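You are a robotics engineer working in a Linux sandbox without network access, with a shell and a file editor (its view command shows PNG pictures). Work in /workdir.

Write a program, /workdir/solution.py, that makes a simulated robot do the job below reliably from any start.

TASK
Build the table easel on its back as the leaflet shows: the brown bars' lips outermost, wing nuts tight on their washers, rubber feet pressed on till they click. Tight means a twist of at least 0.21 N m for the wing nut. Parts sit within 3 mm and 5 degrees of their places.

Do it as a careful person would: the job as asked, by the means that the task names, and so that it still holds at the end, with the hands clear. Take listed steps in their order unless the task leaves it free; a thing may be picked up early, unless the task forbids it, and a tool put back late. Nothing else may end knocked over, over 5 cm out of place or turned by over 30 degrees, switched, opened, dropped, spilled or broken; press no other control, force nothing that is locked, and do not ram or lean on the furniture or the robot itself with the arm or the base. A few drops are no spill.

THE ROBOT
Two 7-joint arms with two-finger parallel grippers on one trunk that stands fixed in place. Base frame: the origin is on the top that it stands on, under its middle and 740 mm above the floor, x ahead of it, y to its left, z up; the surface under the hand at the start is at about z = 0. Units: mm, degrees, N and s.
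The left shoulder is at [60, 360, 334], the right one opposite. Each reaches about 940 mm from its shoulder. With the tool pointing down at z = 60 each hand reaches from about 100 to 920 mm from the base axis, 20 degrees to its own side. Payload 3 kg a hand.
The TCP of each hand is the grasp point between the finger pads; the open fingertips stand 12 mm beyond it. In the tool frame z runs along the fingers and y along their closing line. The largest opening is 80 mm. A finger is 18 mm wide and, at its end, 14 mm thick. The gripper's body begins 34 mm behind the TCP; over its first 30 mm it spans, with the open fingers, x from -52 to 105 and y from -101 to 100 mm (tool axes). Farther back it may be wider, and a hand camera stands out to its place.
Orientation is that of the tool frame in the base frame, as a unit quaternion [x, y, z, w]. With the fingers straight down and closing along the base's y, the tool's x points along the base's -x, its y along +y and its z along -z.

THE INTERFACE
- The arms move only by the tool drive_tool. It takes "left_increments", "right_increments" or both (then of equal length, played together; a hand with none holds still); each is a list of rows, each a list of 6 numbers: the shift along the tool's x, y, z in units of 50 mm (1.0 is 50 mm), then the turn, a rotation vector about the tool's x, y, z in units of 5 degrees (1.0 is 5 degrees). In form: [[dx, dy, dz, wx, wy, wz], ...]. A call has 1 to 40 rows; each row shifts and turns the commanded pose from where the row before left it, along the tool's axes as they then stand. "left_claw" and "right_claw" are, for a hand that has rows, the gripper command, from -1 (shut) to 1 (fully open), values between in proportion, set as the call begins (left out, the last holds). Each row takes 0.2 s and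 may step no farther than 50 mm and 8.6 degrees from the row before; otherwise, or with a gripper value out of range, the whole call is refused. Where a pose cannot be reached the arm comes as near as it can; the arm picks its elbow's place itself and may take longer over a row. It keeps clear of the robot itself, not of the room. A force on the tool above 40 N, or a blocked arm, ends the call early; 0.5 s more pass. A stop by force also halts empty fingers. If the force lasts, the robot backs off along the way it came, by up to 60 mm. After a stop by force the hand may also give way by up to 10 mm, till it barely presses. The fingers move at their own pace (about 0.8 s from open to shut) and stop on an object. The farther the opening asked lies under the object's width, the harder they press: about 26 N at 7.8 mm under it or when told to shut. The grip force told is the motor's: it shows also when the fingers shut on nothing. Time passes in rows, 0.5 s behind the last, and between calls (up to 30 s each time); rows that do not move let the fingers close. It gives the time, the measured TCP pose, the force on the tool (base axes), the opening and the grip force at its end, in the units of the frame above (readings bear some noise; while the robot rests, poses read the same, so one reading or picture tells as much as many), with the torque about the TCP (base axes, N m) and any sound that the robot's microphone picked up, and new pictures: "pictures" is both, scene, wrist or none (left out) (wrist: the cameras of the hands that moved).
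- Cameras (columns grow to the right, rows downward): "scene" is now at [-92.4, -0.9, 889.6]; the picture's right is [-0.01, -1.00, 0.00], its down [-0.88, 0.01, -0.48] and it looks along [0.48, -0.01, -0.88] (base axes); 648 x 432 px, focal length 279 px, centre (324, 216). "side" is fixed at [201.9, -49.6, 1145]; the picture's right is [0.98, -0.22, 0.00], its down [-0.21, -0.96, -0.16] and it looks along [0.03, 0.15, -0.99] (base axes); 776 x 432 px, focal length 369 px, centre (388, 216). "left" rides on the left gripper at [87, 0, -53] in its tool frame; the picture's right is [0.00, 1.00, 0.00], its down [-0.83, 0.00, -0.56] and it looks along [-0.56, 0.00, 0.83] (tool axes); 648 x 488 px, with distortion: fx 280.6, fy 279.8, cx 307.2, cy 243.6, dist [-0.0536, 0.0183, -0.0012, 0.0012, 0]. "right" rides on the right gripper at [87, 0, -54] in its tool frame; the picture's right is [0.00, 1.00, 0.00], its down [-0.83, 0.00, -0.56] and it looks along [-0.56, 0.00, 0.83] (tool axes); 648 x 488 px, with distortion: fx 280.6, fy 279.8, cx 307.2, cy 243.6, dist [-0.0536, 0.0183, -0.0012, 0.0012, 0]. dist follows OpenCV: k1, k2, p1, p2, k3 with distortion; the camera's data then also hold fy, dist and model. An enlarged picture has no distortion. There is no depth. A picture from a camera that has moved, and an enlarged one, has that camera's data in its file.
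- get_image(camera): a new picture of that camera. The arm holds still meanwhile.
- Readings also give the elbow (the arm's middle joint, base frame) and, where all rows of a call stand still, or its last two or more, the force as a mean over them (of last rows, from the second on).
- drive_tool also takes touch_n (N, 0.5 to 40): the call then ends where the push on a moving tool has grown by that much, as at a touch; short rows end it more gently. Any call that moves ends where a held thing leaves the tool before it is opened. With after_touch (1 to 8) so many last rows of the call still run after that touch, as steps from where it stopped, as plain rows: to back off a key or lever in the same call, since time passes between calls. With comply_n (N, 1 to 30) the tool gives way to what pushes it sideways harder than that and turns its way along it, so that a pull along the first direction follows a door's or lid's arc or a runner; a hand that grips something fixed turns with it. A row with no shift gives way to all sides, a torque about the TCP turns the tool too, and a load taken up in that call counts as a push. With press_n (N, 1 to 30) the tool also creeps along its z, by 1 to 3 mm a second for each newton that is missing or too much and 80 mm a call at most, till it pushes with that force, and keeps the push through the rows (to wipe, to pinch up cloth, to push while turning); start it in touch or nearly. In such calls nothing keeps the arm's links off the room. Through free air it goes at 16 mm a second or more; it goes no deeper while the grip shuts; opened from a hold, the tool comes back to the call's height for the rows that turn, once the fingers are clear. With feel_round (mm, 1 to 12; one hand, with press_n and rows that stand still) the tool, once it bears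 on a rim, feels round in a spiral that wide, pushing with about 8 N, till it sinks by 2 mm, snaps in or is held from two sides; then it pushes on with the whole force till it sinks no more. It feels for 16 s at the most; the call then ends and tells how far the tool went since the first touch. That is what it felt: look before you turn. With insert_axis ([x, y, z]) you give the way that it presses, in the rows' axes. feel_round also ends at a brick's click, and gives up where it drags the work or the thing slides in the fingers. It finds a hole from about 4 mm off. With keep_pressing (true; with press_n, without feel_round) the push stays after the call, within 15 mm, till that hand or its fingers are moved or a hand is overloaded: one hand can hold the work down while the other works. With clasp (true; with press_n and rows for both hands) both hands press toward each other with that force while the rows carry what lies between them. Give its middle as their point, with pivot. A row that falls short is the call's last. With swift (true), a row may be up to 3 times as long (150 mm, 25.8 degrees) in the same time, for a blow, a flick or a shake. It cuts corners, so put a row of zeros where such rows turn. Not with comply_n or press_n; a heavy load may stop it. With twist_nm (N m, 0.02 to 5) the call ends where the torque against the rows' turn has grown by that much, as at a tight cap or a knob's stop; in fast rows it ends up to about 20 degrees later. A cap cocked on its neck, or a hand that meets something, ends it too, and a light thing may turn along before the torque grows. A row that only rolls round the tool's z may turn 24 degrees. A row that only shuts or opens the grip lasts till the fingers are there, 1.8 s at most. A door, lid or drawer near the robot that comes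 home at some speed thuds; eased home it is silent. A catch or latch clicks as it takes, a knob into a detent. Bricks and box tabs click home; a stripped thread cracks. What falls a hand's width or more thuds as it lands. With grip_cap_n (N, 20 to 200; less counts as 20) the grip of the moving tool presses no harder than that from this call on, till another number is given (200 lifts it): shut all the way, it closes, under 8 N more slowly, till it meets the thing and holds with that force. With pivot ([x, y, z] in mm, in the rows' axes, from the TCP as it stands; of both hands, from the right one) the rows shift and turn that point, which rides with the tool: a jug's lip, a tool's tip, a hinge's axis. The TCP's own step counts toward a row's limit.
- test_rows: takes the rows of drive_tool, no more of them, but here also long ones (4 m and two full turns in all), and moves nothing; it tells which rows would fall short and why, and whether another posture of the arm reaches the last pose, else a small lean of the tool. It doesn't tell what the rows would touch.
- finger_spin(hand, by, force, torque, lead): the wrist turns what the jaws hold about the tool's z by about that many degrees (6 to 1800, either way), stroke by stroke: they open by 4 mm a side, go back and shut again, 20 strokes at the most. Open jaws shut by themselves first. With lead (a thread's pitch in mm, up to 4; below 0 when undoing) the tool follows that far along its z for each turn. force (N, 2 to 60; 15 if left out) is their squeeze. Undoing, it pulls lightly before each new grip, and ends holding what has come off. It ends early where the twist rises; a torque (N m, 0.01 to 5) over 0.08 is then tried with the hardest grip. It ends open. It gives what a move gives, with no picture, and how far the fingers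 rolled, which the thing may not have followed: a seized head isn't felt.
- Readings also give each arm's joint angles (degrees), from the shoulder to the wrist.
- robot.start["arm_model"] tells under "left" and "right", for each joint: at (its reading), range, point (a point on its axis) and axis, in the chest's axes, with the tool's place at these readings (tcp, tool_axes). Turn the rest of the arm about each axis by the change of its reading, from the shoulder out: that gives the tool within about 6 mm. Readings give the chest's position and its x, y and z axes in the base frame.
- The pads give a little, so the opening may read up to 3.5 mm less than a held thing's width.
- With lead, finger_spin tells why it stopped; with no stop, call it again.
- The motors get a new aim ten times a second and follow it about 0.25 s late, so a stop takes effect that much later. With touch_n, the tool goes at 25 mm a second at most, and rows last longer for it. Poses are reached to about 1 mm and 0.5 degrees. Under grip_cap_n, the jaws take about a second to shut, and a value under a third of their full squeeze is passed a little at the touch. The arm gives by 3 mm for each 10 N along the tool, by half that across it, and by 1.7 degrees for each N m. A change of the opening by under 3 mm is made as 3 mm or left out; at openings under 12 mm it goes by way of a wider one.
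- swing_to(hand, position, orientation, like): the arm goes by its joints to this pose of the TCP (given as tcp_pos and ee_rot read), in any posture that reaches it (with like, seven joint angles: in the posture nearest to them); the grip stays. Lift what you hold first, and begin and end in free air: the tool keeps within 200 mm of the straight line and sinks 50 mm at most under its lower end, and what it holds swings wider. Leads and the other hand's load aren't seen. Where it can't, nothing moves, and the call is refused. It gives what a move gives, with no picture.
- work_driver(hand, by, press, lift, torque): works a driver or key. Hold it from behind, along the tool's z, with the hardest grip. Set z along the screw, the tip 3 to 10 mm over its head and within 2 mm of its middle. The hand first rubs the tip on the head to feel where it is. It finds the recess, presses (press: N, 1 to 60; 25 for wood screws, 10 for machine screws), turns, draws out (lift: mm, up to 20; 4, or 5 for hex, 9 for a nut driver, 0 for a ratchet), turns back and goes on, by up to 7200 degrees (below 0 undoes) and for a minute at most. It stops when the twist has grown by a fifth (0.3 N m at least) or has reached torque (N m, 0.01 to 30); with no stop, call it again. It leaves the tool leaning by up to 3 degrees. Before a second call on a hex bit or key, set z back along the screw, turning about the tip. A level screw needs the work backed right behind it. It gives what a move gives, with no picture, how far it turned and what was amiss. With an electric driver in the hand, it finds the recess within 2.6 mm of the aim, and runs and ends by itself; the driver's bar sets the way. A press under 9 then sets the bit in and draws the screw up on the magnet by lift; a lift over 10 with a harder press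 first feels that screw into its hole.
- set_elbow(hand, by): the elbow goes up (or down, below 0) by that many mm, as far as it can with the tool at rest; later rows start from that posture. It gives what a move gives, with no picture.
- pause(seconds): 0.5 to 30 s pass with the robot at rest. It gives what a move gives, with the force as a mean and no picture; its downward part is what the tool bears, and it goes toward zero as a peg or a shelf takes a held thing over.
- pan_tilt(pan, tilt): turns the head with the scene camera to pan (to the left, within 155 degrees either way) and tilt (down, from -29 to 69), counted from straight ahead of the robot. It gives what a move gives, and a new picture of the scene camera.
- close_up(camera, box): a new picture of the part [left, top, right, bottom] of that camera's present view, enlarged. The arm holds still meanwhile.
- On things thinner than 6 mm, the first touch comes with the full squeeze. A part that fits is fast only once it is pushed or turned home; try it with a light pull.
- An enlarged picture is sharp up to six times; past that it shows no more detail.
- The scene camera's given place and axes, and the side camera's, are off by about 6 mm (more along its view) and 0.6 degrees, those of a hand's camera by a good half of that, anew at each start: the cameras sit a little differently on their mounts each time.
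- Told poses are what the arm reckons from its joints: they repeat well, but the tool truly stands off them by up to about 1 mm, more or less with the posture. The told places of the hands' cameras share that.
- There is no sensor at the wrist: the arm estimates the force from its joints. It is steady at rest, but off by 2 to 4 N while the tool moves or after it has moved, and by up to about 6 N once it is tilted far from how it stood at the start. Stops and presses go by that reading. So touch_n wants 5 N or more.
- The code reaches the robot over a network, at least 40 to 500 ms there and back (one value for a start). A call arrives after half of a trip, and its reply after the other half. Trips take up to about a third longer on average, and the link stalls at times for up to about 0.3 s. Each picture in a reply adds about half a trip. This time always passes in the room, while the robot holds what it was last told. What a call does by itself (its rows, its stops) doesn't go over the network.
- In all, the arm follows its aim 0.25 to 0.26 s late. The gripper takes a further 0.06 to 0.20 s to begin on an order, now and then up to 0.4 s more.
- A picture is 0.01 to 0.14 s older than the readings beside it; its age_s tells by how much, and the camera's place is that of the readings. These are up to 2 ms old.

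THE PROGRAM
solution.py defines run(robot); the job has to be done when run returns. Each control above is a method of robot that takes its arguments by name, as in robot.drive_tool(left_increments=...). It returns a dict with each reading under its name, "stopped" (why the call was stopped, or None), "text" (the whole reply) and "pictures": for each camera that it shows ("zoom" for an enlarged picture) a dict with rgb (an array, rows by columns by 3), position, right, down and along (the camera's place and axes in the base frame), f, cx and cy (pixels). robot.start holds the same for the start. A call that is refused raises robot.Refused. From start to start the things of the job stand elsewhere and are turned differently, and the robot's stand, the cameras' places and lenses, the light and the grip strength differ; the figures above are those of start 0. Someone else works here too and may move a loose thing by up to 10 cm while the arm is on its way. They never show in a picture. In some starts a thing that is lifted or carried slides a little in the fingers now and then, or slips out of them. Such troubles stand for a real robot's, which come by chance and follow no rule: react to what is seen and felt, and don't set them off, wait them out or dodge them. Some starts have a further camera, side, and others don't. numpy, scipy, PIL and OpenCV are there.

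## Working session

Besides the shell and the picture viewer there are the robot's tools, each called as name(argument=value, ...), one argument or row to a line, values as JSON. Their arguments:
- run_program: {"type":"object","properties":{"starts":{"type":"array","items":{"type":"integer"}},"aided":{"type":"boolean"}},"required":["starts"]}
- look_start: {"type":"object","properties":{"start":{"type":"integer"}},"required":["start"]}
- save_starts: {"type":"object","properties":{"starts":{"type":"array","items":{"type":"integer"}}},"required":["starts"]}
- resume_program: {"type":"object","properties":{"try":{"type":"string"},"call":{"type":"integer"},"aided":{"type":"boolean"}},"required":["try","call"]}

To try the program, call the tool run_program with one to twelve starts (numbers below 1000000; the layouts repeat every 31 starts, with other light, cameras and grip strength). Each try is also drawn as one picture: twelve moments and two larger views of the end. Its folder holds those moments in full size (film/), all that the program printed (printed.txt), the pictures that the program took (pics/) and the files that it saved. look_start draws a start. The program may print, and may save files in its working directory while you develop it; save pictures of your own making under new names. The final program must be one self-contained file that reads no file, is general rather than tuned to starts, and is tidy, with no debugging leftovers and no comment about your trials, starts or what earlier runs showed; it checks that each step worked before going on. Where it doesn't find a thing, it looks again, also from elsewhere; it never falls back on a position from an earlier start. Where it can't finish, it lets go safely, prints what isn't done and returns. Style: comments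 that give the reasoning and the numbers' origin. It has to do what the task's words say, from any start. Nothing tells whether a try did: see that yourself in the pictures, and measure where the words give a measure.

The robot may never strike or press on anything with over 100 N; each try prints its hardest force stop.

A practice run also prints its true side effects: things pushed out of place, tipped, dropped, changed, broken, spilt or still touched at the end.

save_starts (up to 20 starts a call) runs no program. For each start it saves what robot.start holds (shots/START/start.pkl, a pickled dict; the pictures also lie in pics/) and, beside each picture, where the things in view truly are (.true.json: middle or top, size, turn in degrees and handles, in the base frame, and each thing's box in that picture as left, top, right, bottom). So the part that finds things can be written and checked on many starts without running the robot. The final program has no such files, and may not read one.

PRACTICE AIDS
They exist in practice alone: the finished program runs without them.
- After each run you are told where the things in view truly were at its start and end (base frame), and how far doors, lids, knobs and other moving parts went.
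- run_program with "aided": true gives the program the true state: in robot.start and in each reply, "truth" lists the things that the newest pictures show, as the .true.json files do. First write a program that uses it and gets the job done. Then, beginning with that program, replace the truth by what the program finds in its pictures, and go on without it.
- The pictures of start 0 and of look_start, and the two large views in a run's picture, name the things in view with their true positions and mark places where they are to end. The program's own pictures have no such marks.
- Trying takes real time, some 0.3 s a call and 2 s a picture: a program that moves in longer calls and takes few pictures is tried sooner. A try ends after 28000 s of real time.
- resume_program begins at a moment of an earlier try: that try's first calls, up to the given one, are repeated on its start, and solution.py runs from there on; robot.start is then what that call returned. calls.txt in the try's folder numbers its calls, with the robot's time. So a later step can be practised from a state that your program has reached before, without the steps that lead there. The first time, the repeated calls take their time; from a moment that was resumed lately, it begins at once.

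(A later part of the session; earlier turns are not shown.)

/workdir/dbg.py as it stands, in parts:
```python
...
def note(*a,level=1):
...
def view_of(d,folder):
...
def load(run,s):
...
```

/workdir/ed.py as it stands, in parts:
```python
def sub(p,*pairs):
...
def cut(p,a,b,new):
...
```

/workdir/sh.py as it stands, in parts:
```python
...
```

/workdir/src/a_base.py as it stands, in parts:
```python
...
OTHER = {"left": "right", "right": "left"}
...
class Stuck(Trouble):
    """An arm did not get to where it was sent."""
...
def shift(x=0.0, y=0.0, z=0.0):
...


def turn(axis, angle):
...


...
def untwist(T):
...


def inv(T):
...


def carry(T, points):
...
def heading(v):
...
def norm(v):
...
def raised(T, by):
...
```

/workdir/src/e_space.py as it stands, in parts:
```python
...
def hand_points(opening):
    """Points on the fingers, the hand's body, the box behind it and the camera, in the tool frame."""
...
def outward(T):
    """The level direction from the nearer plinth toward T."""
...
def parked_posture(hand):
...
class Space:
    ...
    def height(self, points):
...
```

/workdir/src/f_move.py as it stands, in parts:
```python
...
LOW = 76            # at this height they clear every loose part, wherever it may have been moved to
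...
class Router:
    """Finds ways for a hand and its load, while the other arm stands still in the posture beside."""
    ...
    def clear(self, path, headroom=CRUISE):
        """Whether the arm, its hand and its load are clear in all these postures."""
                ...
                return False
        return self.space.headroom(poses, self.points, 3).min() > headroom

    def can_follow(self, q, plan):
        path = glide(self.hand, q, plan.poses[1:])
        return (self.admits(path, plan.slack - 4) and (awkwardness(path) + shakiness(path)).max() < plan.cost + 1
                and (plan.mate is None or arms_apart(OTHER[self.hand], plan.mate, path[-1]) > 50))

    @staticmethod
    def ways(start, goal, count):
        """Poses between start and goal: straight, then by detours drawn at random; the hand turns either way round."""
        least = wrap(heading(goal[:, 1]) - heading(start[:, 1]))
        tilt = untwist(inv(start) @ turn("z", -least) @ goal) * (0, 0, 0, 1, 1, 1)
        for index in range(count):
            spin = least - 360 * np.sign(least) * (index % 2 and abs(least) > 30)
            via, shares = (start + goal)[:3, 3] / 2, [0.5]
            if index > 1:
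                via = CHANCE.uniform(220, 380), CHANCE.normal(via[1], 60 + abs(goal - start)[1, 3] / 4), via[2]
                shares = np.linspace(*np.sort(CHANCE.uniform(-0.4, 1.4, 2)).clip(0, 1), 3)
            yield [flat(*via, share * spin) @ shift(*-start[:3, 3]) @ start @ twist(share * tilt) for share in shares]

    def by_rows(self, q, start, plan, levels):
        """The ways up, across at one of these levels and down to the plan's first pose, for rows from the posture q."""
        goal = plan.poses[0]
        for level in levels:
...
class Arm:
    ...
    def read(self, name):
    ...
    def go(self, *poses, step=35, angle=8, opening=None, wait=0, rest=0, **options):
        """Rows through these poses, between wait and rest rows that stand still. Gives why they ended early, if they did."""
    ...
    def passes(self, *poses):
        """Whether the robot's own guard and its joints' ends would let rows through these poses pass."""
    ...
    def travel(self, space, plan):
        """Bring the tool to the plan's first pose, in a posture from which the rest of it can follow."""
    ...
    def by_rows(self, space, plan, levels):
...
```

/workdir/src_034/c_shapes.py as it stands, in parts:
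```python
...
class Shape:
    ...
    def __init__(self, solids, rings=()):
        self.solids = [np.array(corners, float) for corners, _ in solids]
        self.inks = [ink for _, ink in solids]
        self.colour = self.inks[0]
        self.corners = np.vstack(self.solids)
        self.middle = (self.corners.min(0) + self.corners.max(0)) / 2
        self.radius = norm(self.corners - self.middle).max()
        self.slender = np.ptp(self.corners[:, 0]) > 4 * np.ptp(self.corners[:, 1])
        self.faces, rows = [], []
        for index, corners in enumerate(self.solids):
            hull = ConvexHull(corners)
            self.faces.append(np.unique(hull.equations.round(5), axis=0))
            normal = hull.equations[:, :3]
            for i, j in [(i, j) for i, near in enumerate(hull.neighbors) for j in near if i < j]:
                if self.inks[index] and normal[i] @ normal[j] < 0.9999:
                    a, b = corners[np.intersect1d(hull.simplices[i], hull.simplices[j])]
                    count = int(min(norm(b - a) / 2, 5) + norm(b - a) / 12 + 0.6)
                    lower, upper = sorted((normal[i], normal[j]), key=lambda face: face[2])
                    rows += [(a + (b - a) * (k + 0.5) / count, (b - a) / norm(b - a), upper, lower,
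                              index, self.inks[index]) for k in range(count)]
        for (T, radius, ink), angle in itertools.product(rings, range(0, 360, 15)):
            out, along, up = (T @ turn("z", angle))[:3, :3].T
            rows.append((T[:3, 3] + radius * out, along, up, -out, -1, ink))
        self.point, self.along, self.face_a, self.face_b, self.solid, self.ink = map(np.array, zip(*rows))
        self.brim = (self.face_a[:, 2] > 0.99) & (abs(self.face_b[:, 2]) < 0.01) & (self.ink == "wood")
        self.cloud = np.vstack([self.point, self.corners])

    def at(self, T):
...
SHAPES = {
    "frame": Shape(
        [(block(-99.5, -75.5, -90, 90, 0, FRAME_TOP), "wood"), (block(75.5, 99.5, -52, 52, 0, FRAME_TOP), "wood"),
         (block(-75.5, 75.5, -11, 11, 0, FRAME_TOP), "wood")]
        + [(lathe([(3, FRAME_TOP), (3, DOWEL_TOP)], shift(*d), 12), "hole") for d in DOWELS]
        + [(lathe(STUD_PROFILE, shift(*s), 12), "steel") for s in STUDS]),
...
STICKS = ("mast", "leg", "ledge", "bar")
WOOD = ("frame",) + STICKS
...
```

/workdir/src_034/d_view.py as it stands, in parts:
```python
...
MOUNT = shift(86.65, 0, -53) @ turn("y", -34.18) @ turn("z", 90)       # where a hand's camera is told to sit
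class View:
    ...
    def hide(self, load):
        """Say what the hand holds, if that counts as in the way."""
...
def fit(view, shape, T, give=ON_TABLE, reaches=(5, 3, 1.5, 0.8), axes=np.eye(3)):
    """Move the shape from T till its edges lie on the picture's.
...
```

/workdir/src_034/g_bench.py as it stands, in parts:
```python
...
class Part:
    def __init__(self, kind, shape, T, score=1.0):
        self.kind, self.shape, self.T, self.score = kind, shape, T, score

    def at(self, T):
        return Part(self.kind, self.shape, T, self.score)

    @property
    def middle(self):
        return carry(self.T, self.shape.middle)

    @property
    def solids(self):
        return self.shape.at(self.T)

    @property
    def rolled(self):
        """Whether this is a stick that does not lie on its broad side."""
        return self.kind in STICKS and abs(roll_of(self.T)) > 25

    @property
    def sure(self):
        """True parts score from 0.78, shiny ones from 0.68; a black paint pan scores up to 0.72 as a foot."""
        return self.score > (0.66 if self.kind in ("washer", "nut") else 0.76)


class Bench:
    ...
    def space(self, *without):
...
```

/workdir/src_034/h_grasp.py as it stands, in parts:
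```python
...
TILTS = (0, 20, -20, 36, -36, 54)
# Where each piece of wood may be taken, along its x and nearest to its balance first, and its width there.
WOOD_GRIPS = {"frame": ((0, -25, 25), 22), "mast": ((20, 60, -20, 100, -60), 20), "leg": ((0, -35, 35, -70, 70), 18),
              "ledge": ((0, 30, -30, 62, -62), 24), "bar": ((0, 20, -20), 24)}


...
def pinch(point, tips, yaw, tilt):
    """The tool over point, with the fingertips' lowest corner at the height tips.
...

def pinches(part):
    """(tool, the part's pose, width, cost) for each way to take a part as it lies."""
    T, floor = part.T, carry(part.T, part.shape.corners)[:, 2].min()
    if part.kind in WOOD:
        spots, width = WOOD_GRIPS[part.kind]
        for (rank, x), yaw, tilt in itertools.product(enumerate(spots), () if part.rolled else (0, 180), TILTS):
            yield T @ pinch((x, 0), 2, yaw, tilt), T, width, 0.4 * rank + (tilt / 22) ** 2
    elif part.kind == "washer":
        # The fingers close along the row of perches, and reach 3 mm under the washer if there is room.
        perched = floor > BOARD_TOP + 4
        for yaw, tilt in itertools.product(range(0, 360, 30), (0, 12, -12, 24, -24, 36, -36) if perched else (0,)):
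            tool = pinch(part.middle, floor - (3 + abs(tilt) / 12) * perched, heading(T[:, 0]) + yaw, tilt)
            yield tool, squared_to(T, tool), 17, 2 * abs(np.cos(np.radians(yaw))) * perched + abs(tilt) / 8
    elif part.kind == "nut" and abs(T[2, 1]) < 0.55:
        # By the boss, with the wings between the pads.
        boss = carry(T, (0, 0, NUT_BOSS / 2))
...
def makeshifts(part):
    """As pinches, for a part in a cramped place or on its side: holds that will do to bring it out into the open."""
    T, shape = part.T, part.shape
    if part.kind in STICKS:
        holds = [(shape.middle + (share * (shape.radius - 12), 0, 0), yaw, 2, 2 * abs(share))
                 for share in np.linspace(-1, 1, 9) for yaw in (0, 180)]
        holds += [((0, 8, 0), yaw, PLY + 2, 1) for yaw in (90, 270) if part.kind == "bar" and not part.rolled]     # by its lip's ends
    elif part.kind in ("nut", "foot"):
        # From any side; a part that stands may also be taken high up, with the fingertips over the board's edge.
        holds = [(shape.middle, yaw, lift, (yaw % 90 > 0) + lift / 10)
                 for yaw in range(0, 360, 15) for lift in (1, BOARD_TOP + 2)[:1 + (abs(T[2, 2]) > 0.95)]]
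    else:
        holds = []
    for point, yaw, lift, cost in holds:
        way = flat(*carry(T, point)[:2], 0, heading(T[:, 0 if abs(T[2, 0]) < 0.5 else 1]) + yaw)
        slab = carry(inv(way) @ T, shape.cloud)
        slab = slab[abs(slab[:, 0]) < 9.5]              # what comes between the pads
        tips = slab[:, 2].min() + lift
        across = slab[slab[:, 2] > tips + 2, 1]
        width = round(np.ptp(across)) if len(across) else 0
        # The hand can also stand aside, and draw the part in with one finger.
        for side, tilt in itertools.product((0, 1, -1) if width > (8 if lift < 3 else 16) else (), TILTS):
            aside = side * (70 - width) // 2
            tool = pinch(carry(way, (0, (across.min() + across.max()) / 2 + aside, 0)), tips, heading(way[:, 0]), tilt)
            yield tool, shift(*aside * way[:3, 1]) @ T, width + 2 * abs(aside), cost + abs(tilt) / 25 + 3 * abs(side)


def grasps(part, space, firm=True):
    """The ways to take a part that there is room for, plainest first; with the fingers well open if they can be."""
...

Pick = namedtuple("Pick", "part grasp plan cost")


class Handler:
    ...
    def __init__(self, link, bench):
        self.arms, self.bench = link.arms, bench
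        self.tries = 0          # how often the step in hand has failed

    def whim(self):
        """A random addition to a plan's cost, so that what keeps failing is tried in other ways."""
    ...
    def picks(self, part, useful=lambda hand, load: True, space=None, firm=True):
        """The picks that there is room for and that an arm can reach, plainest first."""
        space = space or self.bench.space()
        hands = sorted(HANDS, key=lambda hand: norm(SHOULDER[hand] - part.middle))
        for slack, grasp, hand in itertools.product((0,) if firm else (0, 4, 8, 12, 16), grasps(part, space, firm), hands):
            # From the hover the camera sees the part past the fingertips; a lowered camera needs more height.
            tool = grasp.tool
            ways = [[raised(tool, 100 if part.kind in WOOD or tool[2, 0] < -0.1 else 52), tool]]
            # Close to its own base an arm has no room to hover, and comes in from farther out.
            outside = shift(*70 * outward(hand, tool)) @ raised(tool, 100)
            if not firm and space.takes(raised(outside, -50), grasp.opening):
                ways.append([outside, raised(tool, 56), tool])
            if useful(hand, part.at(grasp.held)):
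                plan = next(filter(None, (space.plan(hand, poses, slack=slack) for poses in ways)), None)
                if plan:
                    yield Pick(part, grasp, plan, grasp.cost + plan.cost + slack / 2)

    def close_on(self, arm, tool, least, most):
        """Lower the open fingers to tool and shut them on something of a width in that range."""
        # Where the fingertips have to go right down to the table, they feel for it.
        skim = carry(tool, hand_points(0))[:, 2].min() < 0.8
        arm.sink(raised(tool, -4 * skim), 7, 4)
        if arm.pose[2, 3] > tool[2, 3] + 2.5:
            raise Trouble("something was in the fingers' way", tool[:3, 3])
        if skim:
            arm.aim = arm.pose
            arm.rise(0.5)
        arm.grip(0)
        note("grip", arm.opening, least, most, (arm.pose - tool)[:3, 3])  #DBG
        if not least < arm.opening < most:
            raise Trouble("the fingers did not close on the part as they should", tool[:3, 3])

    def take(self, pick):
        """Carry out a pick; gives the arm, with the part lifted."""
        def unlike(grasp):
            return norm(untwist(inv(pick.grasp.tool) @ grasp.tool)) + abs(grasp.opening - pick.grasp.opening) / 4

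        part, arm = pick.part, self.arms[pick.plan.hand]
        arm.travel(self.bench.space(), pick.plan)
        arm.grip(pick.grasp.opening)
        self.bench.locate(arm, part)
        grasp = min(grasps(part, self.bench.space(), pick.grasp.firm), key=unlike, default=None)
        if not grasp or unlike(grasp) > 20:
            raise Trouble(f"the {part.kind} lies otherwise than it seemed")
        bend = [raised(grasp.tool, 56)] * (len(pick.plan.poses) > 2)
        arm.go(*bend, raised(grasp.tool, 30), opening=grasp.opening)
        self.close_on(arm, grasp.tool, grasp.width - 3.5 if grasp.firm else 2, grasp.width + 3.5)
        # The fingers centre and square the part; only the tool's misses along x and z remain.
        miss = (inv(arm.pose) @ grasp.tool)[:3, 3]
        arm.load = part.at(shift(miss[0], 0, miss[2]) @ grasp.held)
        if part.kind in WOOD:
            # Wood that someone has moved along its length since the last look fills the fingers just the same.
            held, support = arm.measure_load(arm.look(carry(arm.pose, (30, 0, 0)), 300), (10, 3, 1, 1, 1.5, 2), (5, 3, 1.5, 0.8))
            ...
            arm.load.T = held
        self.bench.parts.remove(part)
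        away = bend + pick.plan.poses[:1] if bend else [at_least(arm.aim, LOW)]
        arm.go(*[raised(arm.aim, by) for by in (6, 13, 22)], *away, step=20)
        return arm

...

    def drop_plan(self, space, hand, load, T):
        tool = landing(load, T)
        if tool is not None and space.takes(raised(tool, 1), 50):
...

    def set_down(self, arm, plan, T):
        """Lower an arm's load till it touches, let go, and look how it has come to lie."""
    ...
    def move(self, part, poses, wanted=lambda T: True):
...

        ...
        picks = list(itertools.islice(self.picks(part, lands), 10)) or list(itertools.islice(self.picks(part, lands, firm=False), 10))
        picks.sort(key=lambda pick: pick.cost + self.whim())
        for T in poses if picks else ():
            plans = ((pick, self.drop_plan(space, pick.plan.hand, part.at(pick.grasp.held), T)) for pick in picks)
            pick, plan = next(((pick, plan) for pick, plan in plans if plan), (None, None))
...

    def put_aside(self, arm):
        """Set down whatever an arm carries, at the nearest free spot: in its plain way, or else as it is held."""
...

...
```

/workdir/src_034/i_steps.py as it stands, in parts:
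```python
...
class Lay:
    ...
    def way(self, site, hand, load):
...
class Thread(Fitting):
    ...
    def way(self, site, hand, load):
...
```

View /workdir/pics/b.png

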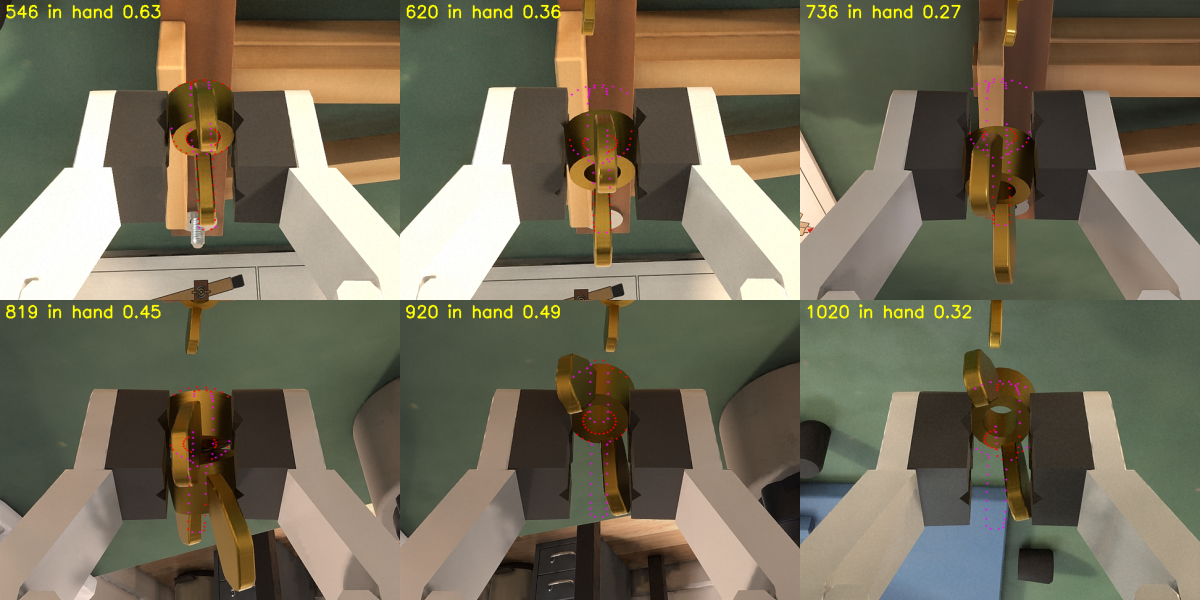

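View /workdir/pics/a.png

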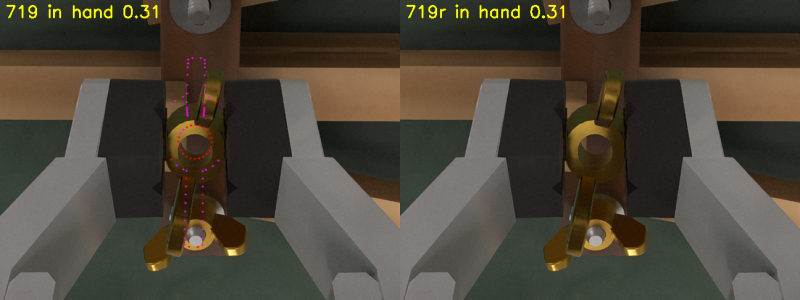

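```bash
cd /workdir && for s in runs/034_*; do awk '/STEP/{k=$4} /in hand (nut|washer)/{h=$NF} / stud \[/{if($3=="stud")st=$NF} / depth /{printf "%s %s h%s s%s d%s/%s",$1,k,h,st,$4,$5; getline; if($3=="depth"){printf " d%s",$4; getline}; if($3=="felt"){printf " FELT %s %s %s %s",$4,$5,$6,$7}; print ""}' $s/log.txt | grep -v "washer.* d[6-9]\.[0-9]*/[0-9.]*$\|washer.* d1[0-9]\.[0-9]*/[0-9.]*$" | sed "s/^/${s: -3} /"; done
```

```text
187 257 washer h0.98 s0.88 d2.7082350573949228/9.787296138628221 d2.6082350573949213 FELT [ 0.07 -0.94 9.81]
187 419 nut h0.72 s0.79 d4.200707611514169/4.399999999999999
187 506 nut h0.75 s0.90 d2.0996841351568065/4.399999999999999 d4.399684135156811
187 615 nut h0.91 s0.75 d4.500149459340747/4.399999999999999
187 726 nut h0.31 s0.89 d-0.40285227282609526/4.399999999999999 FELT [ 5.45 -3.82 3.6
191 379 washer h0.91 s0.86 d3.573822014829254/12.0 d3.77382201482925 FELT [ 1.98 -1.54 9.27]
191 492 nut h0.91 s0.00 d3.1019550316394344/4.399999999999999
191 589 nut h0.88 s0.95 d4.397996734607332/4.399999999999999
191 688 nut h0.64 s0.86 d3.8368978005816032/4.399999999999999
191 731 nut h0.73 s0.77 d1.7980396834128243/4.399999999999999 d1.5980396834128214 FELT [ 5.74 0.76 -2.5
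191 744 nut h0.46 s0.61 d-3.801960316587177/4.399999999999999 FELT [-4.5 -1.94 -0.7 ]
191 761 nut h0.62 s0.88 d0.610388382890136/4.399999999999999 FELT [2.01 4.7 3.61] 
192 414 nut h0.72 s0.78 d3.002524091055342/4.399999999999999
196 362 washer h0.97 s0.93 d0.49984707740522083/8.299847077405218 FELT [-1.34 0.06 8.8 ]
196 437 nut h0.74 s0.93 d3.9012201498235015/4.399999999999999
196 543 nut h0.87 s0.93 d4.500293444980471/4.399999999999999
196 660 nut h0.70 s0.75 d0.29999999999998295/4.399999999999999 FELT [ 4.44 -2.77 4.1
201 412 nut h0.78 s0.80 d4.400000000000006/4.399999999999999
201 495 nut h0.75 s0.80 d4.702221229759132/4.399999999999999
201 598 nut h0.89 s0.90 d0.8999613706936742/4.399999999999999 FELT [ 3.65 -3. 4.4
205 384 washer h0.87 s0.93 d-0.09972144889941603/6.3913021249350805 FELT [ 1.99 -1.12 7.3
205 409 nut h0.76 s0.83 d4.599160855388277/4.399999999999999
205 494 nut h0.72 s0.83 d4.399721148857033/4.399999999999999
205 645 nut h0.70 s0.77 d3.9975688200845383/4.399999999999999
205 879 nut h0.74 s0.79 d4.697658219320182/4.399999999999999
211 513 nut h0.87 s0.89 d4.502480374969494/4.399999999999999
211 606 nut h0.74 s0.84 d-1.2999931805273803/4.399999999999999 FELT [4.99 4.61 3.5 ]
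211 721 nut h0.91 s0.72 d4.799753943138356/4.399999999999999
211 866 nut h0.84 s0.98 d4.400128742206725/4.399999999999999
214 348 washer h0.90 s0.93 d0.29872181124273567/7.489745385077228 FELT [1.37 1.46 8.3 ]
214 550 nut h0.63 s0.73 d2.301298871154046/4.399999999999999 d1.101298871154043 FELT [5.71 0.02 2.3 ]
214 599 nut h0.82 s0.50 d-8.701324492063037/4.399999999999999 FELT [-2.44 -4.08 -8.5 ]
214 615 nut h0.77 s0.51 d-2.701324492063037/4.399999999999999 FELT [ 5.2 -2.29 -2.6
214 631 nut h0.36 s0.46 d-2.701324492063037/4.399999999999999 FELT [ 5.56 -2.13 -2.5
214 643 nut h0.36 s0.44 d-2.701324492063037/4.399999999999999 FELT [-1.48 -5.58 -2.2 ]
214 731 nut h0.75 s0.37 d-1.797842803493566/4.399999999999999 FELT [ 4.87 -0.05 0.3
214 747 nut h0.27 s0.38 d1.1021571965064325/4.399999999999999 FELT [4.67 1.63 3.3 ]
214 814 nut h0.77 s0.45 d-6.702118759424927/4.399999999999999 FELT [ 4.59 -2.29 -6.1
214 830 nut h0.45 s0.43 d-7.102118759424918/4.399999999999999 FELT [ 6.05 -1.07 -6.
214 846 nut h0.38 s0.43 d-6.502118759424924/4.399999999999999 FELT [ 5.07 -2.46 -6.1
214 862 nut h0.40 s0.43 d-6.802118759424921/4.399999999999999 FELT [ 5.38 -1.85 -6.
214 915 nut h0.80 s0.40 d-5.801427352483728/4.399999999999999 FELT [ 4.61 -1.42 -4.9
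214 933 nut h0.49 s0.46 d-6.180919661838331/4.399999999999999 FELT [ 4.15 -1.33 -5.88]
214 949 nut h0.53 s0.50 d-6.28091966183834/4.399999999999999 FELT [-3.05 -3.85 -5.98] 
214 961 nut h0.52 s0.52 d-6.080919661838337/4.399999999999999 FELT [-2.61 -5.24 -5.58] 
214 1015 nut h0.72 s0.43 d-5.701140102567059/4.399999999999999 FELT [ 4.35 -1.99 -4.8
214 1031 nut h0.32 s0.48 d-8.001140102567057/4.399999999999999 FELT [ 5.16 -4.23 -7.8
214 1047 nut h0.29 s0.46 d-8.001140102567057/4.399999999999999 FELT [ 5.08 -1.8 -7.5
214 1063 nut h0.36 s0.43 d-7.601140102567051/4.399999999999999 FELT [ 5.15 -2.95 -7.5
```

```bash
cd /workdir && for s in runs/034_*; do awk '/ fetch /{f=$4" "$5" "$6" c"$(NF-2)} / grip /{g=$4} /in hand (nut|washer)/{h=$0; sub(/.*\[/,"",h); gsub(/ +/," ",h)} / depth /{if(f!="")printf "%s %s g%s [%s d%.1f\n",$1,f,g,h,$4; f=""}' $s/log.txt | sed "s/^/${s: -3} /"; done | awk '$3=="nut" || ($NF ~ /d-?[0-3]\./)' | head -48; ./lg 034 196 640 660;  ./lg 034 201 578 600; ./lg 034 211 585 607
```

```text
187 257 washer 1 right c2.5 g15.8 [ 5.09 -0.06 -2.8 0.17 -9.94 0.02] 0.98 d2.7
187 419 nut 1 right c0.0 g12.2 [-0.44 0. 0.19 0.21 2.59 -0.03] 0.72 d4.2
187 506 nut 2 right c2.0 g11.5 [-0.86 0.16 0.36 -0.62 1.47 0.18] 0.75 d2.1
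187 615 nut 3 left c2.0 g11.8 [-0.56 0.17 0.08 -0.39 1.71 -0.32] 0.91 d4.5
187 726 nut 4 right c2.0 g10.8 [ 0.14 0. 0.01 -0.05 0.16 -0.95] 0.31 d-0.4
191 379 washer 2 right c0.0 g15.8 [ 0.02 -0.11 -2.8 0.1 -3.08 -0. ] 0.91 d3.6
191 492 nut 1 right c5.4 g12.0 [-0.09 -0.09 -0.04 0.5 -0.53 -2.92] 0.91 d3.1
191 589 nut 2 right c2.0 g12.0 [ 0.3 -0.19 0.08 -0.11 -1.12 -0.93] 0.88 d4.4
191 688 nut 3 left c3.6 g10.6 [ 7.14 -0.06 2.27 0.05 -15.02 -0.69] 0.64 d3.8
191 731 nut 3 right c0.0 g12.5 [ 0.94 0.07 0.23 -0.34 -3.5 0.15] 0.73 d1.8
192 414 nut 1 left c0.0 g12.2 [ 0.49 0.17 0.21 -0.44 -2.95 -0.15] 0.72 d3.0
196 362 washer 3 left c1.0 g15.6 [ 1.19 0.03 0.14 0.06 -1.13 -0. ] 0.97 d0.5
196 437 nut 1 right c0.0 g12.0 [ 0.11 0.03 0.19 0.29 3.2 -0.9 ] 0.74 d3.9
196 543 nut 2 right c2.0 g11.1 [ 0.41 -0.02 0.06 -1.03 -1.58 0.35] 0.87 d4.5
196 660 nut 3 left c0.0 g11.7 [ 0.13 0. 0.16 0.24 -3.15 -0.44] 0.70 d0.3
201 412 nut 1 right c0.0 g12.3 [ 0.37 0.02 0.17 -0.55 -2.43 0.27] 0.78 d4.4
201 495 nut 2 left c0.0 g12.3 [-0.67 -0.28 0.23 0.44 3.38 1.11] 0.75 d4.7
201 598 nut 3 left c3.6 g11.8 [ 0.35 0.1 0.28 1.35 -1.22 0.52] 0.89 d0.9
205 384 washer 4 left c2.5 g15.7 [ 1.49 0.07 0.11 0.07 0.05 -0. ] 0.87 d-0.1
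205 409 nut 1 left c0.0 g12.2 [-0.94 0.21 0.22 0.12 2.78 -1.31] 0.76 d4.6
205 494 nut 2 right c0.0 g12.2 [ 0.75 0.01 0.23 0.08 -3.16 -0.9 ] 0.72 d4.4
205 645 nut 3 right c0.0 g12.2 [-0.22 0.05 0.22 -0.21 -0.86 0.13] 0.70 d4.0
205 879 nut 4 right c0.0 g12.2 [-0.62 0.04 0.21 0.08 3.33 -0.2 ] 0.74 d4.7
211 513 nut 1 left c3.6 g11.6 [-0.72 -0.14 -0.06 0.24 -0.74 0.63] 0.87 d4.5
211 606 nut 2 right c3.6 g11.9 [-0.72 -0.24 -0.71 -0.3 -0.55 1.36] 0.74 d-1.3
211 721 nut 3 left c2.0 g11.3 [-0.09 0. 0.09 -0.39 1.31 -0.68] 0.91 d4.8
211 866 nut 4 right c3.6 g11.9 [ 0.02 0.19 0.06 -0.43 -0.07 -0.27] 0.84 d4.4
214 348 washer 3 left c2.5 g16.2 [ 1.38 0.03 0.12 0.1 -1.01 -0. ] 0.90 d0.3
214 550 nut 1 left c0.0 g12.5 [ 0.57 -0.47 0.03 1.01 1.54 2.54] 0.63 d2.3
214 599 nut 1 left c0.0 g12.5 [ 0.19 -0.2 0.13 -0.2 4.14 -0.27] 0.82 d-8.7
214 731 nut 1 right c0.0 g12.5 [-0.64 0.11 0.29 -0.22 1.46 -0.72] 0.75 d-1.8
214 814 nut 1 right c0.0 g12.5 [ 0.85 -0.04 0.26 0.16 -3.17 -0.1 ] 0.77 d-6.7
214 915 nut 1 right c0.0 g12.5 [ 0.38 -0.03 0.23 -0.45 -1.94 0.24] 0.80 d-5.8
214 1015 nut 1 left c0.0 g12.2 [-0.18 0.14 0.19 -0.29 2.24 0.1 ] 0.72 d-5.7
645 1182 seen ['nut'] [353 -272 18] 15 nut 0.79 0 [352.41 -272.96 9] 0
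648 1188 grip 11.7 8.5 15.5 [-0.21 -0.34 0.7]
652 1193 in hand nut [0.13 0 0.16 0.24 -3.15 -0.44] 0.70
653 1193 stud [-0.01 -0.53] 0.75
660 1204 depth 0.29 4.39
578 955 locate frame 0.71 [1.19 -0.21 0]
578 955 fetch nut 3 left [87.87 -43.27 8.85] costs 3.6 0.7 0.2
583 970 seen ['nut'] [88 -43 9] 15 nut 0.83 0 [87.19 -44.18 -0] 0
586 974 grip 11.8 8.5 15.5 [0.31 0.48 0.4]
590 979 in hand nut [0.35 0.1 0.28 1.35 -1.22 0.52] 0.89
591 979 stud [1.03 -0.85] 0.90
598 988 depth 0.89 4.39
599 1006 felt [3.65 -3 4.4]
588 1096 seen ['nut'] [536 -223 9] 15 nut 0.84 0 [536.29 -223.52 -0] 0
591 1101 grip 11.9 8.5 15.5 [-0.29 0.22 0]
602 1117 in hand nut [-0.72 -0.24 -0.71 -0.3 -0.55 1.36] 0.74
603 1117 stud [-0.63 0.02] 0.84
606 1122 depth -1.29 4.39
607 1139 felt [4.99 4.61 3.5]
```

```bash
cd /workdir && cat > t32.py <<'E'
from dbg import *
import re
for f in sorted(glob.glob('runs/034_*')):
    s=int(f.split('start')[1]); c=load(34,s); L=open(f+'/log.txt').read().split('\n')
    V=[d for d in c['views'] if d['name']=='in hand' and d['kind']=='washer']
    for d in V:
        nxt=[l for l in L if l[:1].isdigit() and d['n']<int(l.split()[0])<=d['n']+16]
        if not nxt or ' stud ' not in nxt[0]: continue
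        dep=[l for l in nxt if ' depth ' in l]
        if not dep: continue
        felt=[l for l in nxt if ' felt ' in l]; fv=''
        if felt: v=np.array(felt[0].split('[')[1].strip(']').split(),float); fv=(-d['tool'][:3,:3].T@(v*(1,1,0)))[:2]
        ch=untwist(inv(d['T0'])@d['T1']); ct=d['tool'][:3,:3].T@(d['T1']-d['T0'])[:3,3]
        print(s,d['n'],'tilt %.0f'%np.degrees(np.arcsin(d['tool'][2,0])),'tool dx %.2f dz %.2f pitch %.1f'%(ct[0],ct[2],ch[4]),'depth %.1f'%float(dep[0].split()[3]),'tool moved',fv)
E
python t32.py
```

```text
187 248 tilt 12 tool dx -5.56 dz 1.68 pitch -9.9 depth 2.7 tool moved [-0.92  0.07]
187 292 tilt 0 tool dx -0.59 dz -0.08 pitch -0.9 depth 7.9 tool moved 
187 351 tilt 12 tool dx -0.21 dz -0.11 pitch -0.8 depth 7.3 tool moved 
187 379 tilt -0 tool dx -0.72 dz -0.11 pitch -0.8 depth 7.9 tool moved 
191 311 tilt -0 tool dx 0.35 dz 0.00 pitch -0.9 depth 8.8 tool moved 
191 373 tilt 0 tool dx -0.02 dz 2.80 pitch -3.1 depth 3.6 tool moved [2.49 0.34]
191 398 tilt 0 tool dx 0.75 dz 0.03 pitch -1.9 depth 9.0 tool moved 
191 420 tilt 0 tool dx 0.22 dz 0.00 pitch -0.3 depth 7.8 tool moved 
192 280 tilt 24 tool dx -0.50 dz -0.31 pitch -0.9 depth 7.1 tool moved 
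192 302 tilt 12 tool dx -0.49 dz -0.21 pitch -0.7 depth 6.3 tool moved 
192 327 tilt -0 tool dx -0.52 dz -0.12 pitch -0.9 depth 8.3 tool moved 
192 349 tilt -1 tool dx -0.53 dz -0.09 pitch 0.0 depth 8.0 tool moved 
196 313 tilt 0 tool dx -0.27 dz -0.05 pitch -0.2 depth 7.9 tool moved 
196 335 tilt 0 tool dx -0.13 dz -0.05 pitch -0.9 depth 8.8 tool moved 
196 356 tilt 0 tool dx -1.19 dz -0.14 pitch -1.1 depth 0.5 tool moved [-0.73  1.12]
196 409 tilt -24 tool dx -0.07 dz 0.10 pitch 0.7 depth 6.9 tool moved 
201 303 tilt -0 tool dx -0.20 dz -0.05 pitch -0.8 depth 8.3 tool moved 
201 324 tilt 0 tool dx 0.03 dz -0.06 pitch -0.3 depth 7.9 tool moved 
201 353 tilt -0 tool dx 0.01 dz -0.05 pitch -0.6 depth 8.2 tool moved 
201 378 tilt 0 tool dx -0.08 dz -0.04 pitch -0.7 depth 8.4 tool moved 
205 310 tilt 0 tool dx -0.57 dz -0.07 pitch -0.1 depth 8.7 tool moved 
205 333 tilt 0 tool dx -0.30 dz -0.05 pitch -0.1 depth 8.2 tool moved 
205 355 tilt 12 tool dx -0.55 dz -0.18 pitch -0.5 depth 7.8 tool moved 
205 380 tilt 12 tool dx -1.43 dz -0.42 pitch 0.1 depth -0.1 tool moved [ 2.23 -0.01]
211 315 tilt 12 tool dx 0.15 dz -0.03 pitch -1.2 depth 7.1 tool moved 
211 393 tilt 0 tool dx -0.55 dz -0.09 pitch -0.8 depth 12.0 tool moved 
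211 423 tilt 12 tool dx -0.49 dz -0.19 pitch -1.0 depth 6.8 tool moved 
211 460 tilt -12 tool dx -0.71 dz 0.03 pitch -0.2 depth 7.6 tool moved 
214 281 tilt -0 tool dx -0.11 dz -0.04 pitch -0.5 depth 8.0 tool moved 
214 307 tilt -0 tool dx -0.11 dz -0.04 pitch -0.4 depth 8.8 tool moved 
214 344 tilt 12 tool dx -1.33 dz -0.41 pitch -1.0 depth 0.3 tool moved [ 0.44 -1.95]
214 521 tilt 24 tool dx -0.18 dz -0.16 pitch -1.1 depth 8.3 tool moved 
```

```bash
cd /workdir && cat > t32.py <<'E'
from dbg import *
for f in sorted(glob.glob('runs/034_*')):
    s=int(f.split('start')[1]); c=load(34,s); L=open(f+'/log.txt').read().split('\n')
    V=[d for d in c['views'] if d['name']=='in hand' and d['kind']=='nut']
    for d in V:
        if s==214 and d['n']>560: continue
        nxt=[l for l in L if l[:1].isdigit() and d['n']<int(l.split()[0])<=d['n']+16]
        if not nxt or ' stud ' not in nxt[0]: continue
        dep=[l for l in nxt if ' depth ' in l]
        if not dep: continue
        v=view_of(d,f); v.hide(None); out=[]
        T,sup=max((fit(v,SHAPES['nut'],d['T0']@turn('z',y),np.array([3,1,0.01,0,0,10.]),(2,1,.6),d['T0'][:3,:3]) for y in (0,13,-13)),key=lambda a:a[1])
        ch=untwist(inv(d['T0'])@T); ct=d['tool'][:3,:3].T@(T-d['T0'])[:3,3]
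        print(s,d['n'],'tilt %.0f'%np.degrees(np.arcsin(d['tool'][2,0])),'tool dx %.2f dy %.2f yaw %.1f sup %.2f'%(ct[0],ct[1],ch[5],sup),'depth %.1f'%float(dep[0].split()[3]),nxt[0].split('stud')[1])
E
python t32.py
```

```text
187 411 tilt -0 tool dx -0.18 dy 0.03 yaw 0.2 sup 0.73 depth 4.2  [-0.21 -1.24] 0.79
187 501 tilt -20 tool dx -1.13 dy -0.42 yaw 0.1 sup 0.75 depth 2.1  [ 0.88 -0.31] 0.90
187 605 tilt 20 tool dx -0.42 dy -0.25 yaw -0.4 sup 0.89 depth 4.5  [-0.22 -0.69] 0.46
187 719 tilt 20 tool dx 0.08 dy 0.13 yaw -12.5 sup 0.52 depth -0.4  [-0.07  1.16] 0.89
191 481 tilt 54 tool dx -0.10 dy 0.23 yaw -3.1 sup 0.91 depth 3.1  [0. 0.] 0.00
191 582 tilt 20 tool dx -0.16 dy -0.18 yaw -0.9 sup 0.86 depth 4.4  [-1.75 -0.09] 0.95
191 682 tilt -36 tool dx 0.03 dy -0.06 yaw -2.0 sup 0.35 depth 3.8  [ 0.78 -0.57] 0.86
191 723 tilt -0 tool dx -0.85 dy 0.13 yaw -0.2 sup 0.76 depth 1.8  [-0.95 -0.02] 0.77
191 737 tilt -0 tool dx -0.49 dy 0.17 yaw -2.3 sup 0.44 depth -3.8  [-1.07 -1.59] 0.54
191 749 tilt 0 tool dx -0.05 dy -0.13 yaw 2.9 sup 0.40 depth 0.6  [ 0.48 -0.46] 0.28
192 408 tilt -0 tool dx -0.33 dy 0.29 yaw -0.0 sup 0.76 depth 3.0  [-0.8  -0.33] 0.78
196 431 tilt 0 tool dx 0.38 dy 0.00 yaw -0.8 sup 0.76 depth 3.9  [0.67 0.07] 0.93
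196 539 tilt 20 tool dx -0.29 dy 0.18 yaw 0.8 sup 0.89 depth 4.5  [ 0.12 -0.15] 0.93
196 652 tilt -0 tool dx 0.01 dy -0.03 yaw -0.8 sup 0.71 depth 0.3  [-0.01 -0.53] 0.75
201 408 tilt 0 tool dx -0.12 dy 0.14 yaw 0.3 sup 0.76 depth 4.4  [-0.18  0.88] 0.80
201 488 tilt -0 tool dx -0.50 dy 0.39 yaw 1.4 sup 0.74 depth 4.7  [-0.49 -1.61] 0.38
201 590 tilt -36 tool dx -0.25 dy -0.09 yaw 0.6 sup 0.85 depth 0.9  [ 1.03 -0.85] 0.90
205 401 tilt -0 tool dx -0.81 dy -0.22 yaw -1.3 sup 0.74 depth 4.6  [ 0.33 -0.96] 0.83
205 490 tilt -0 tool dx -0.74 dy 0.01 yaw -0.4 sup 0.68 depth 4.4  [-0.43 -1.33] 0.83
205 637 tilt 0 tool dx 0.02 dy 0.11 yaw 0.3 sup 0.73 depth 4.0  [-0.28 -0.47] 0.77
205 875 tilt -0 tool dx -0.48 dy -0.07 yaw -0.0 sup 0.75 depth 4.7  [-2.09  1.61] 0.79
211 505 tilt -36 tool dx -0.57 dy 0.18 yaw 0.5 sup 0.85 depth 4.5  [1.4  0.23] 0.89
211 602 tilt -36 tool dx 0.49 dy 0.48 yaw 13.5 sup 0.37 depth -1.3  [-0.63  0.02] 0.84
211 716 tilt 20 tool dx 0.05 dy -0.09 yaw -0.9 sup 0.89 depth 4.8  [0.53 0.93] 0.72
211 858 tilt 36 tool dx -0.05 dy 0.29 yaw -0.2 sup 0.91 depth 4.4  [0.31 0.03] 0.98
214 546 tilt -0 tool dx 0.78 dy 0.60 yaw 2.8 sup 0.71 depth 2.3  [ 0.41 -0.76] 0.73
```

```bash
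cd /workdir && cat > /tmp/e1.py <<'E'
from ed import *
sub('h_grasp.py',
'''WOOD_GRIPS = {"frame": ((0, -25, 25), 22), "mast": ((20, 60, -20, 100, -60), 20), "leg": ((0, -35, 35, -70, 70), 18),
              "ledge": ((0, 30, -30, 62, -62), 24), "bar": ((0, 20, -20), 24)}
''','''WOOD_GRIPS = {"frame": ((0, -25, 25), 22), "mast": ((20, -15, 55, 100, -55), 20), "leg": ((-15, 15, -45, 45, -70), 18),
              "ledge": ((0, 30, -30, 62, -62), 24), "bar": ((0, 20, -20), 24)}
''',
'''def pinches(part):
''','''def shows_hole(shape, held):
    """Whether the hand's camera looks into one of a held stick's holes, by which it tells where the stick sits."""
    T = inv(MOUNT) @ held
    return any(abs(y) < 0.7 * z and -T[:3, 2] @ (x, y, z) > 0.6 * norm((x, y, z)) for x, y, z in carry(T, shape.holes))


def pinches(part):
''',
'''    T, floor = part.T, carry(part.T, part.shape.corners)[:, 2].min()
    if part.kind in WOOD:
''','''    T, floor = part.T, part.floor
    if part.kind in WOOD:
''',
'''            yield T @ pinch((x, 0), 2, yaw, tilt), T, width, 0.4 * rank + (tilt / 22) ** 2
''','''            tool = pinch((x, 0), 2, yaw, tilt)
            blind = part.kind in STICKS and not shows_hole(part.shape, inv(tool))
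            yield T @ tool, T, width, 0.4 * rank + (tilt / 22) ** 2 + 2.5 * blind
''',
'''        # The hand can also stand aside, and draw the part in with one finger.
        for side, tilt in itertools.product((0, 1, -1) if width > (8 if lift < 3 else 16) else (), TILTS):
            aside = side * (70 - width) // 2
            tool = pinch(carry(way, (0, (across.min() + across.max()) / 2 + aside, 0)), tips, heading(way[:, 0]), tilt)
            yield tool, shift(*aside * way[:3, 1]) @ T, width + 2 * abs(aside), cost + abs(tilt) / 25 + 3 * abs(side)
''','''        # The hand can also stand back a little, and take the part with one edge of its pads.
        for back, tilt in itertools.product((0,) if part.kind in STICKS else (0, 5, -5), TILTS) if width > (8 if lift < 3 else 16) else ():
            tool = pinch(carry(way, (back, (across.min() + across.max()) / 2, 0)), tips, heading(way[:, 0]), tilt)
            yield tool, T, width, cost + abs(tilt) / 25 + abs(back) / 2
''',
'''        self.tries = 0          # how often the step in hand has failed
''','''        self.tries = 0          # how often the step in hand has failed
        self.barred = []        # the picks that have failed since the last one that worked
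''',
'''(0,) if firm else (0, 4, 8, 12, 16), grasps(part, space, firm), hands):
            # From the hover the camera sees the part past the fingertips; a lowered camera needs more height.
            tool = grasp.tool
''','''(0,) if firm else (0, 6), grasps(part, space, firm), hands):
            tool = grasp.tool
            if any(pick.plan.hand == hand and norm(untwist(inv(tool) @ pick.grasp.tool) / (1, 1, 1, 2, 2, 2)) < 12 for pick in self.barred):
                continue
            # From the hover the camera sees the part past the fingertips; a lowered camera needs more height.
''',
'outward(hand, tool)','outward(tool)',
'''    def close_on(self, arm, tool, least, most):
        """Lower the open fingers to tool and shut them on something of a width in that range."""
        # Where the fingertips have to go right down to the table, they feel for it.
        skim = carry(tool, hand_points(0))[:, 2].min() < 0.8
''','''    def close_on(self, arm, tool, least, most, floor=0):
        """Lower the open fingers to tool and shut them on something of a width in that range."""
        # Where the fingertips have to go right down to what the part lies on, they feel for it.
        skim = abs(carry(tool, hand_points(0))[:, 2].min() - floor) < 0.8
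''',
'''        part, arm = pick.part, self.arms[pick.plan.hand]
        arm.travel(self.bench.space(), pick.plan)
''','''        part, arm = pick.part, self.arms[pick.plan.hand]
        self.barred.append(pick)
        arm.travel(self.bench.space(), pick.plan)
''',
'''        arm.go(*bend, raised(grasp.tool, 30), opening=grasp.opening)
        self.close_on(arm, grasp.tool, grasp.width - 3.5 if grasp.firm else 2, grasp.width + 3.5)
''','''        if not arm.passes(*bend, grasp.tool):
            raise Stuck(f"the {arm.hand} arm cannot get at the {part.kind}")
        arm.go(*bend, raised(grasp.tool, 30), opening=grasp.opening)
        self.close_on(arm, grasp.tool, grasp.width - 3.5 if grasp.firm else 2, grasp.width + 3.5, part.floor)
''',
'''        self.bench.parts.remove(part)
        away =''','''        self.bench.parts.remove(part)
        self.barred.clear()
        away =''',
'''    def drop_plan(self, space, hand, load, T):
''','''    @staticmethod
    def stays_low(space, pick, plan):
        """Whether plain rows, low over the table, lead from a pick to a plan."""
        hand, grasp = plan.hand, pick.grasp
        router = Router(space, hand, grasp.width, pick.part.at(grasp.held), parked_posture(OTHER[hand]))
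        return any(router.by_rows(pick.plan.path[-1], grasp.tool, plan, (LOW, 105)))

    def drop_plan(self, space, hand, load, T):
''')
cut('h_grasp.py','''        for T in poses if picks else ():
''','''    def put_aside(''','''        def options():
            for T in poses if picks else ():
                plans = ((pick, self.drop_plan(space, pick.plan.hand, part.at(pick.grasp.held), T), T) for pick in picks)
                found = list(itertools.islice((option for option in plans if option[1]), 2))
                yield from found if found and wanted(T) else ()

        option = preferred(options(), lambda option: self.stays_low(space, *option[:2]), 10 if part.kind in WOOD else 4)
        if option:
            pick, plan, T = option
            note("move", part.kind, pick.plan.hand, T[:3, 3], heading(T[:, 0]), "" if pick.grasp.firm else "makeshift %d/%d slack %d" % (pick.grasp.width, np.degrees(np.arcsin(pick.grasp.tool[2, 0])), pick.plan.slack))  #DBG
            arm = self.take(pick)
            self.set_down(arm, self.drop_plan(space, arm.hand, arm.load, T) or plan, T)
        return bool(option)

''')
sub('h_grasp.py','''Pick = namedtuple("Pick", "part grasp plan cost")
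''','''def preferred(options, good, most):
    """The first good one among so many options, or else the very first; None if there is none."""
    first = None
    for option in itertools.islice(options, most):
        if good(option):
            return option
        first = first or option
    return first


Pick = namedtuple("Pick", "part grasp plan cost")
''',
'''        picks.sort(key=lambda pick: pick.cost + self.whim())
''','''        picks.sort(key=lambda pick: pick.cost + self.whim())

''')
sub('c_shapes.py','''        self.slender = ''','''        self.holes = np.array([T[:3, 3] for T, _, ink in rings if ink == "hole"])
        self.slender = ''')
sub('g_bench.py','''    @property
    def solids(self):
        return self.shape.at(self.T)
''','''    @property
    def solids(self):
        return self.shape.at(self.T)

    @property
    def floor(self):
        return carry(self.T, self.shape.corners)[:, 2].min()
''')
E
python /tmp/e1.py && grep -n "def move" -A 26 src/h_grasp.py; ./lg 034 211 1000 1120 | head -70
```

```text
287:    def move(self, part, poses, wanted=lambda T: True):
288-        """Move a part to the first of these poses that is wanted and that a hand can bring it to. Tells whether it did."""
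289-        def lands(_, load):
290-            return any(landing(load, T) is not None for T in poses[:3])
291-
292-        space, poses = self.bench.space(part), list(itertools.islice(poses, 600))
293-        picks = list(itertools.islice(self.picks(part, lands), 10)) or list(itertools.islice(self.picks(part, lands, firm=False), 10))
294-        picks.sort(key=lambda pick: pick.cost + self.whim())
295-
296-        def options():
297-            for T in poses if picks else ():
298-                plans = ((pick, self.drop_plan(space, pick.plan.hand, part.at(pick.grasp.held), T), T) for pick in picks)
299-                found = list(itertools.islice((option for option in plans if option[1]), 2))
300-                yield from found if found and wanted(T) else ()
301-
302-        option = preferred(options(), lambda option: self.stays_low(space, *option[:2]), 10 if part.kind in WOOD else 4)
303-        if option:
304-            pick, plan, T = option
305-            note("move", part.kind, pick.plan.hand, T[:3, 3], heading(T[:, 0]), "" if pick.grasp.firm else "makeshift %d/%d slack %d" % (pick.grasp.width, np.degrees(np.arcsin(pick.grasp.tool[2, 0])), pick.plan.slack))  #DBG
306-            arm = self.take(pick)
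307-            self.set_down(arm, self.drop_plan(space, arm.hand, arm.load, T) or plan, T)
308-        return bool(option)
309-
310-    def put_aside(self, arm):
311-        """Set down whatever an arm carries, at the nearest free spot: in its plain way, or else as it is held."""
312-        space = self.bench.space()
313-        for rests in (None, *[[rest] for rest in RESTS[arm.load.kind][1:]], [turn("x", roll_of(arm.aim @ arm.load.T))]):
1000 2059 in hand frame [0.36 0.31 0.21 0.2 -0.35 -0.38] 0.75
1005 2072 set down frame [-0.43 0.15 -0.36]
1009 2077 locate frame 0.78 [-0.31 -0.08 -0]
1009 2077 fetch foot 1 left [195.88 -104.84 8.57] costs 0.5 0.3 1.3
1019 2101 seen ['foot'] [196 -105 9] 15 foot 0.97 87 [196.13 -94.58 8.05] -89
1022 2106 grip 13.3 12.5 19.5 [0.06 -0.08 -0.05]
1027 2116 in hand foot [-0.03 -0.01 -0.06 -0 0.26 -0] 0.63
1031 2124 locate frame 0.78 [-0.8 -0.16 0]
1034 2129 grip 17.1 15 22 [0.04 0.38 0.15]
1038 2134 peg [-0.5 -0.3 0 0 0 0] 0.99
1044 2144 short 3.09
1045 2145 push 1.1 2.97 False
1046 2146 push 0.1 8.25 False
1047 2147 push -0.9 10.57 False
1048 2148 push -2.2 14.61 False
1049 2150 push -4.1 15.10 True
1054 2156 STEP foot 2
1054 2156 move frame right [200 40 0] -149.99 
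1059 2186 locate frame 0.86 [-0.22 -0.73 -0]
1062 2192 grip 21.8 18.5 25.5 [-0.07 0.68 -0.2]
1064 2193 in hand frame [0.57 0.15 -0.12 -0.11 -0.35 -0.27] 0.94
1069 2203 set down frame [0.29 0.74 -0.4]
1073 2208 locate frame 0.90 [0.74 0.88 0]
1073 2208 move foot left [345.32 -21.81 8.05] -6.62 
1078 2242 seen ['foot'] [383 -267 9] 15 foot 0.8 180 [382.19 -267.28 20] 0
1078 2242 TROUBLE the foot had been moved
1080 2245 STEP foot 2
1080 2245 move frame right [200 80 0] 90.0 
1085 2271 locate frame 0.92 [-0.02 -0.18 0]
1088 2277 grip 21.8 18.5 25.5 [-0.4 0.39 -0.6]
1090 2278 in hand frame [-0.94 0.35 -0.24 -0.12 -0.21 -0.28] 0.93
1095 2291 set down frame [-0.81 -0.53 -0.33]
1099 2296 locate frame 0.89 [-0.74 0.08 0]
1099 2296 move foot right [447.4 -324.72 8.05] 0.0 makeshift 69/54 slack 0
1108 2311 seen ['foot'] [382 -267 10] 15 foot 0.94 87 [374.07 -266.66 8.05] -7
1108 2311 TROUBLE the foot had been moved
1109 2313 STEP foot 2
1109 2313 move frame right [200 40 0] -149.99 
1113 2341 locate frame 0.91 [0.21 0.08 0]
1116 2346 grip 21.5 18.5 25.5 [0.63 -0.65 -0.1]
1118 2348 in hand frame [0.25 0.35 -0.07 0.18 -0.38 -0.15] 0.90
```

```bash
cd /workdir && ./lg 034 211 1120 1300 | grep "seen" | head; python sh.py 34 211 1078 1078r 1108 w=400
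```

```text
1132 2384 seen ['foot'] [384 -268 9] 15 foot 0.8 180 [382.37 -267.32 20] 0
1166 2457 seen ['foot'] [382 -267 10] 15 foot 0.94 87 [374.2 -266.91 8.05] -7
1190 2530 seen ['foot'] [384 -268 9] 15 foot 0.82 180 [382.5 -267.19 20] 0
1222 2598 seen ['foot'] [383 -267 10] 15 foot 0.94 87 [374.16 -266.75 8.05] -7
1255 2698 seen ['foot'] [384 -268 9] 15 foot 0.81 180 [382.22 -267.06 20] 0
1278 2759 seen ['foot'] [382 -267 10] 15 foot 0.94 87 [373.98 -266.62 8.05] -7
```

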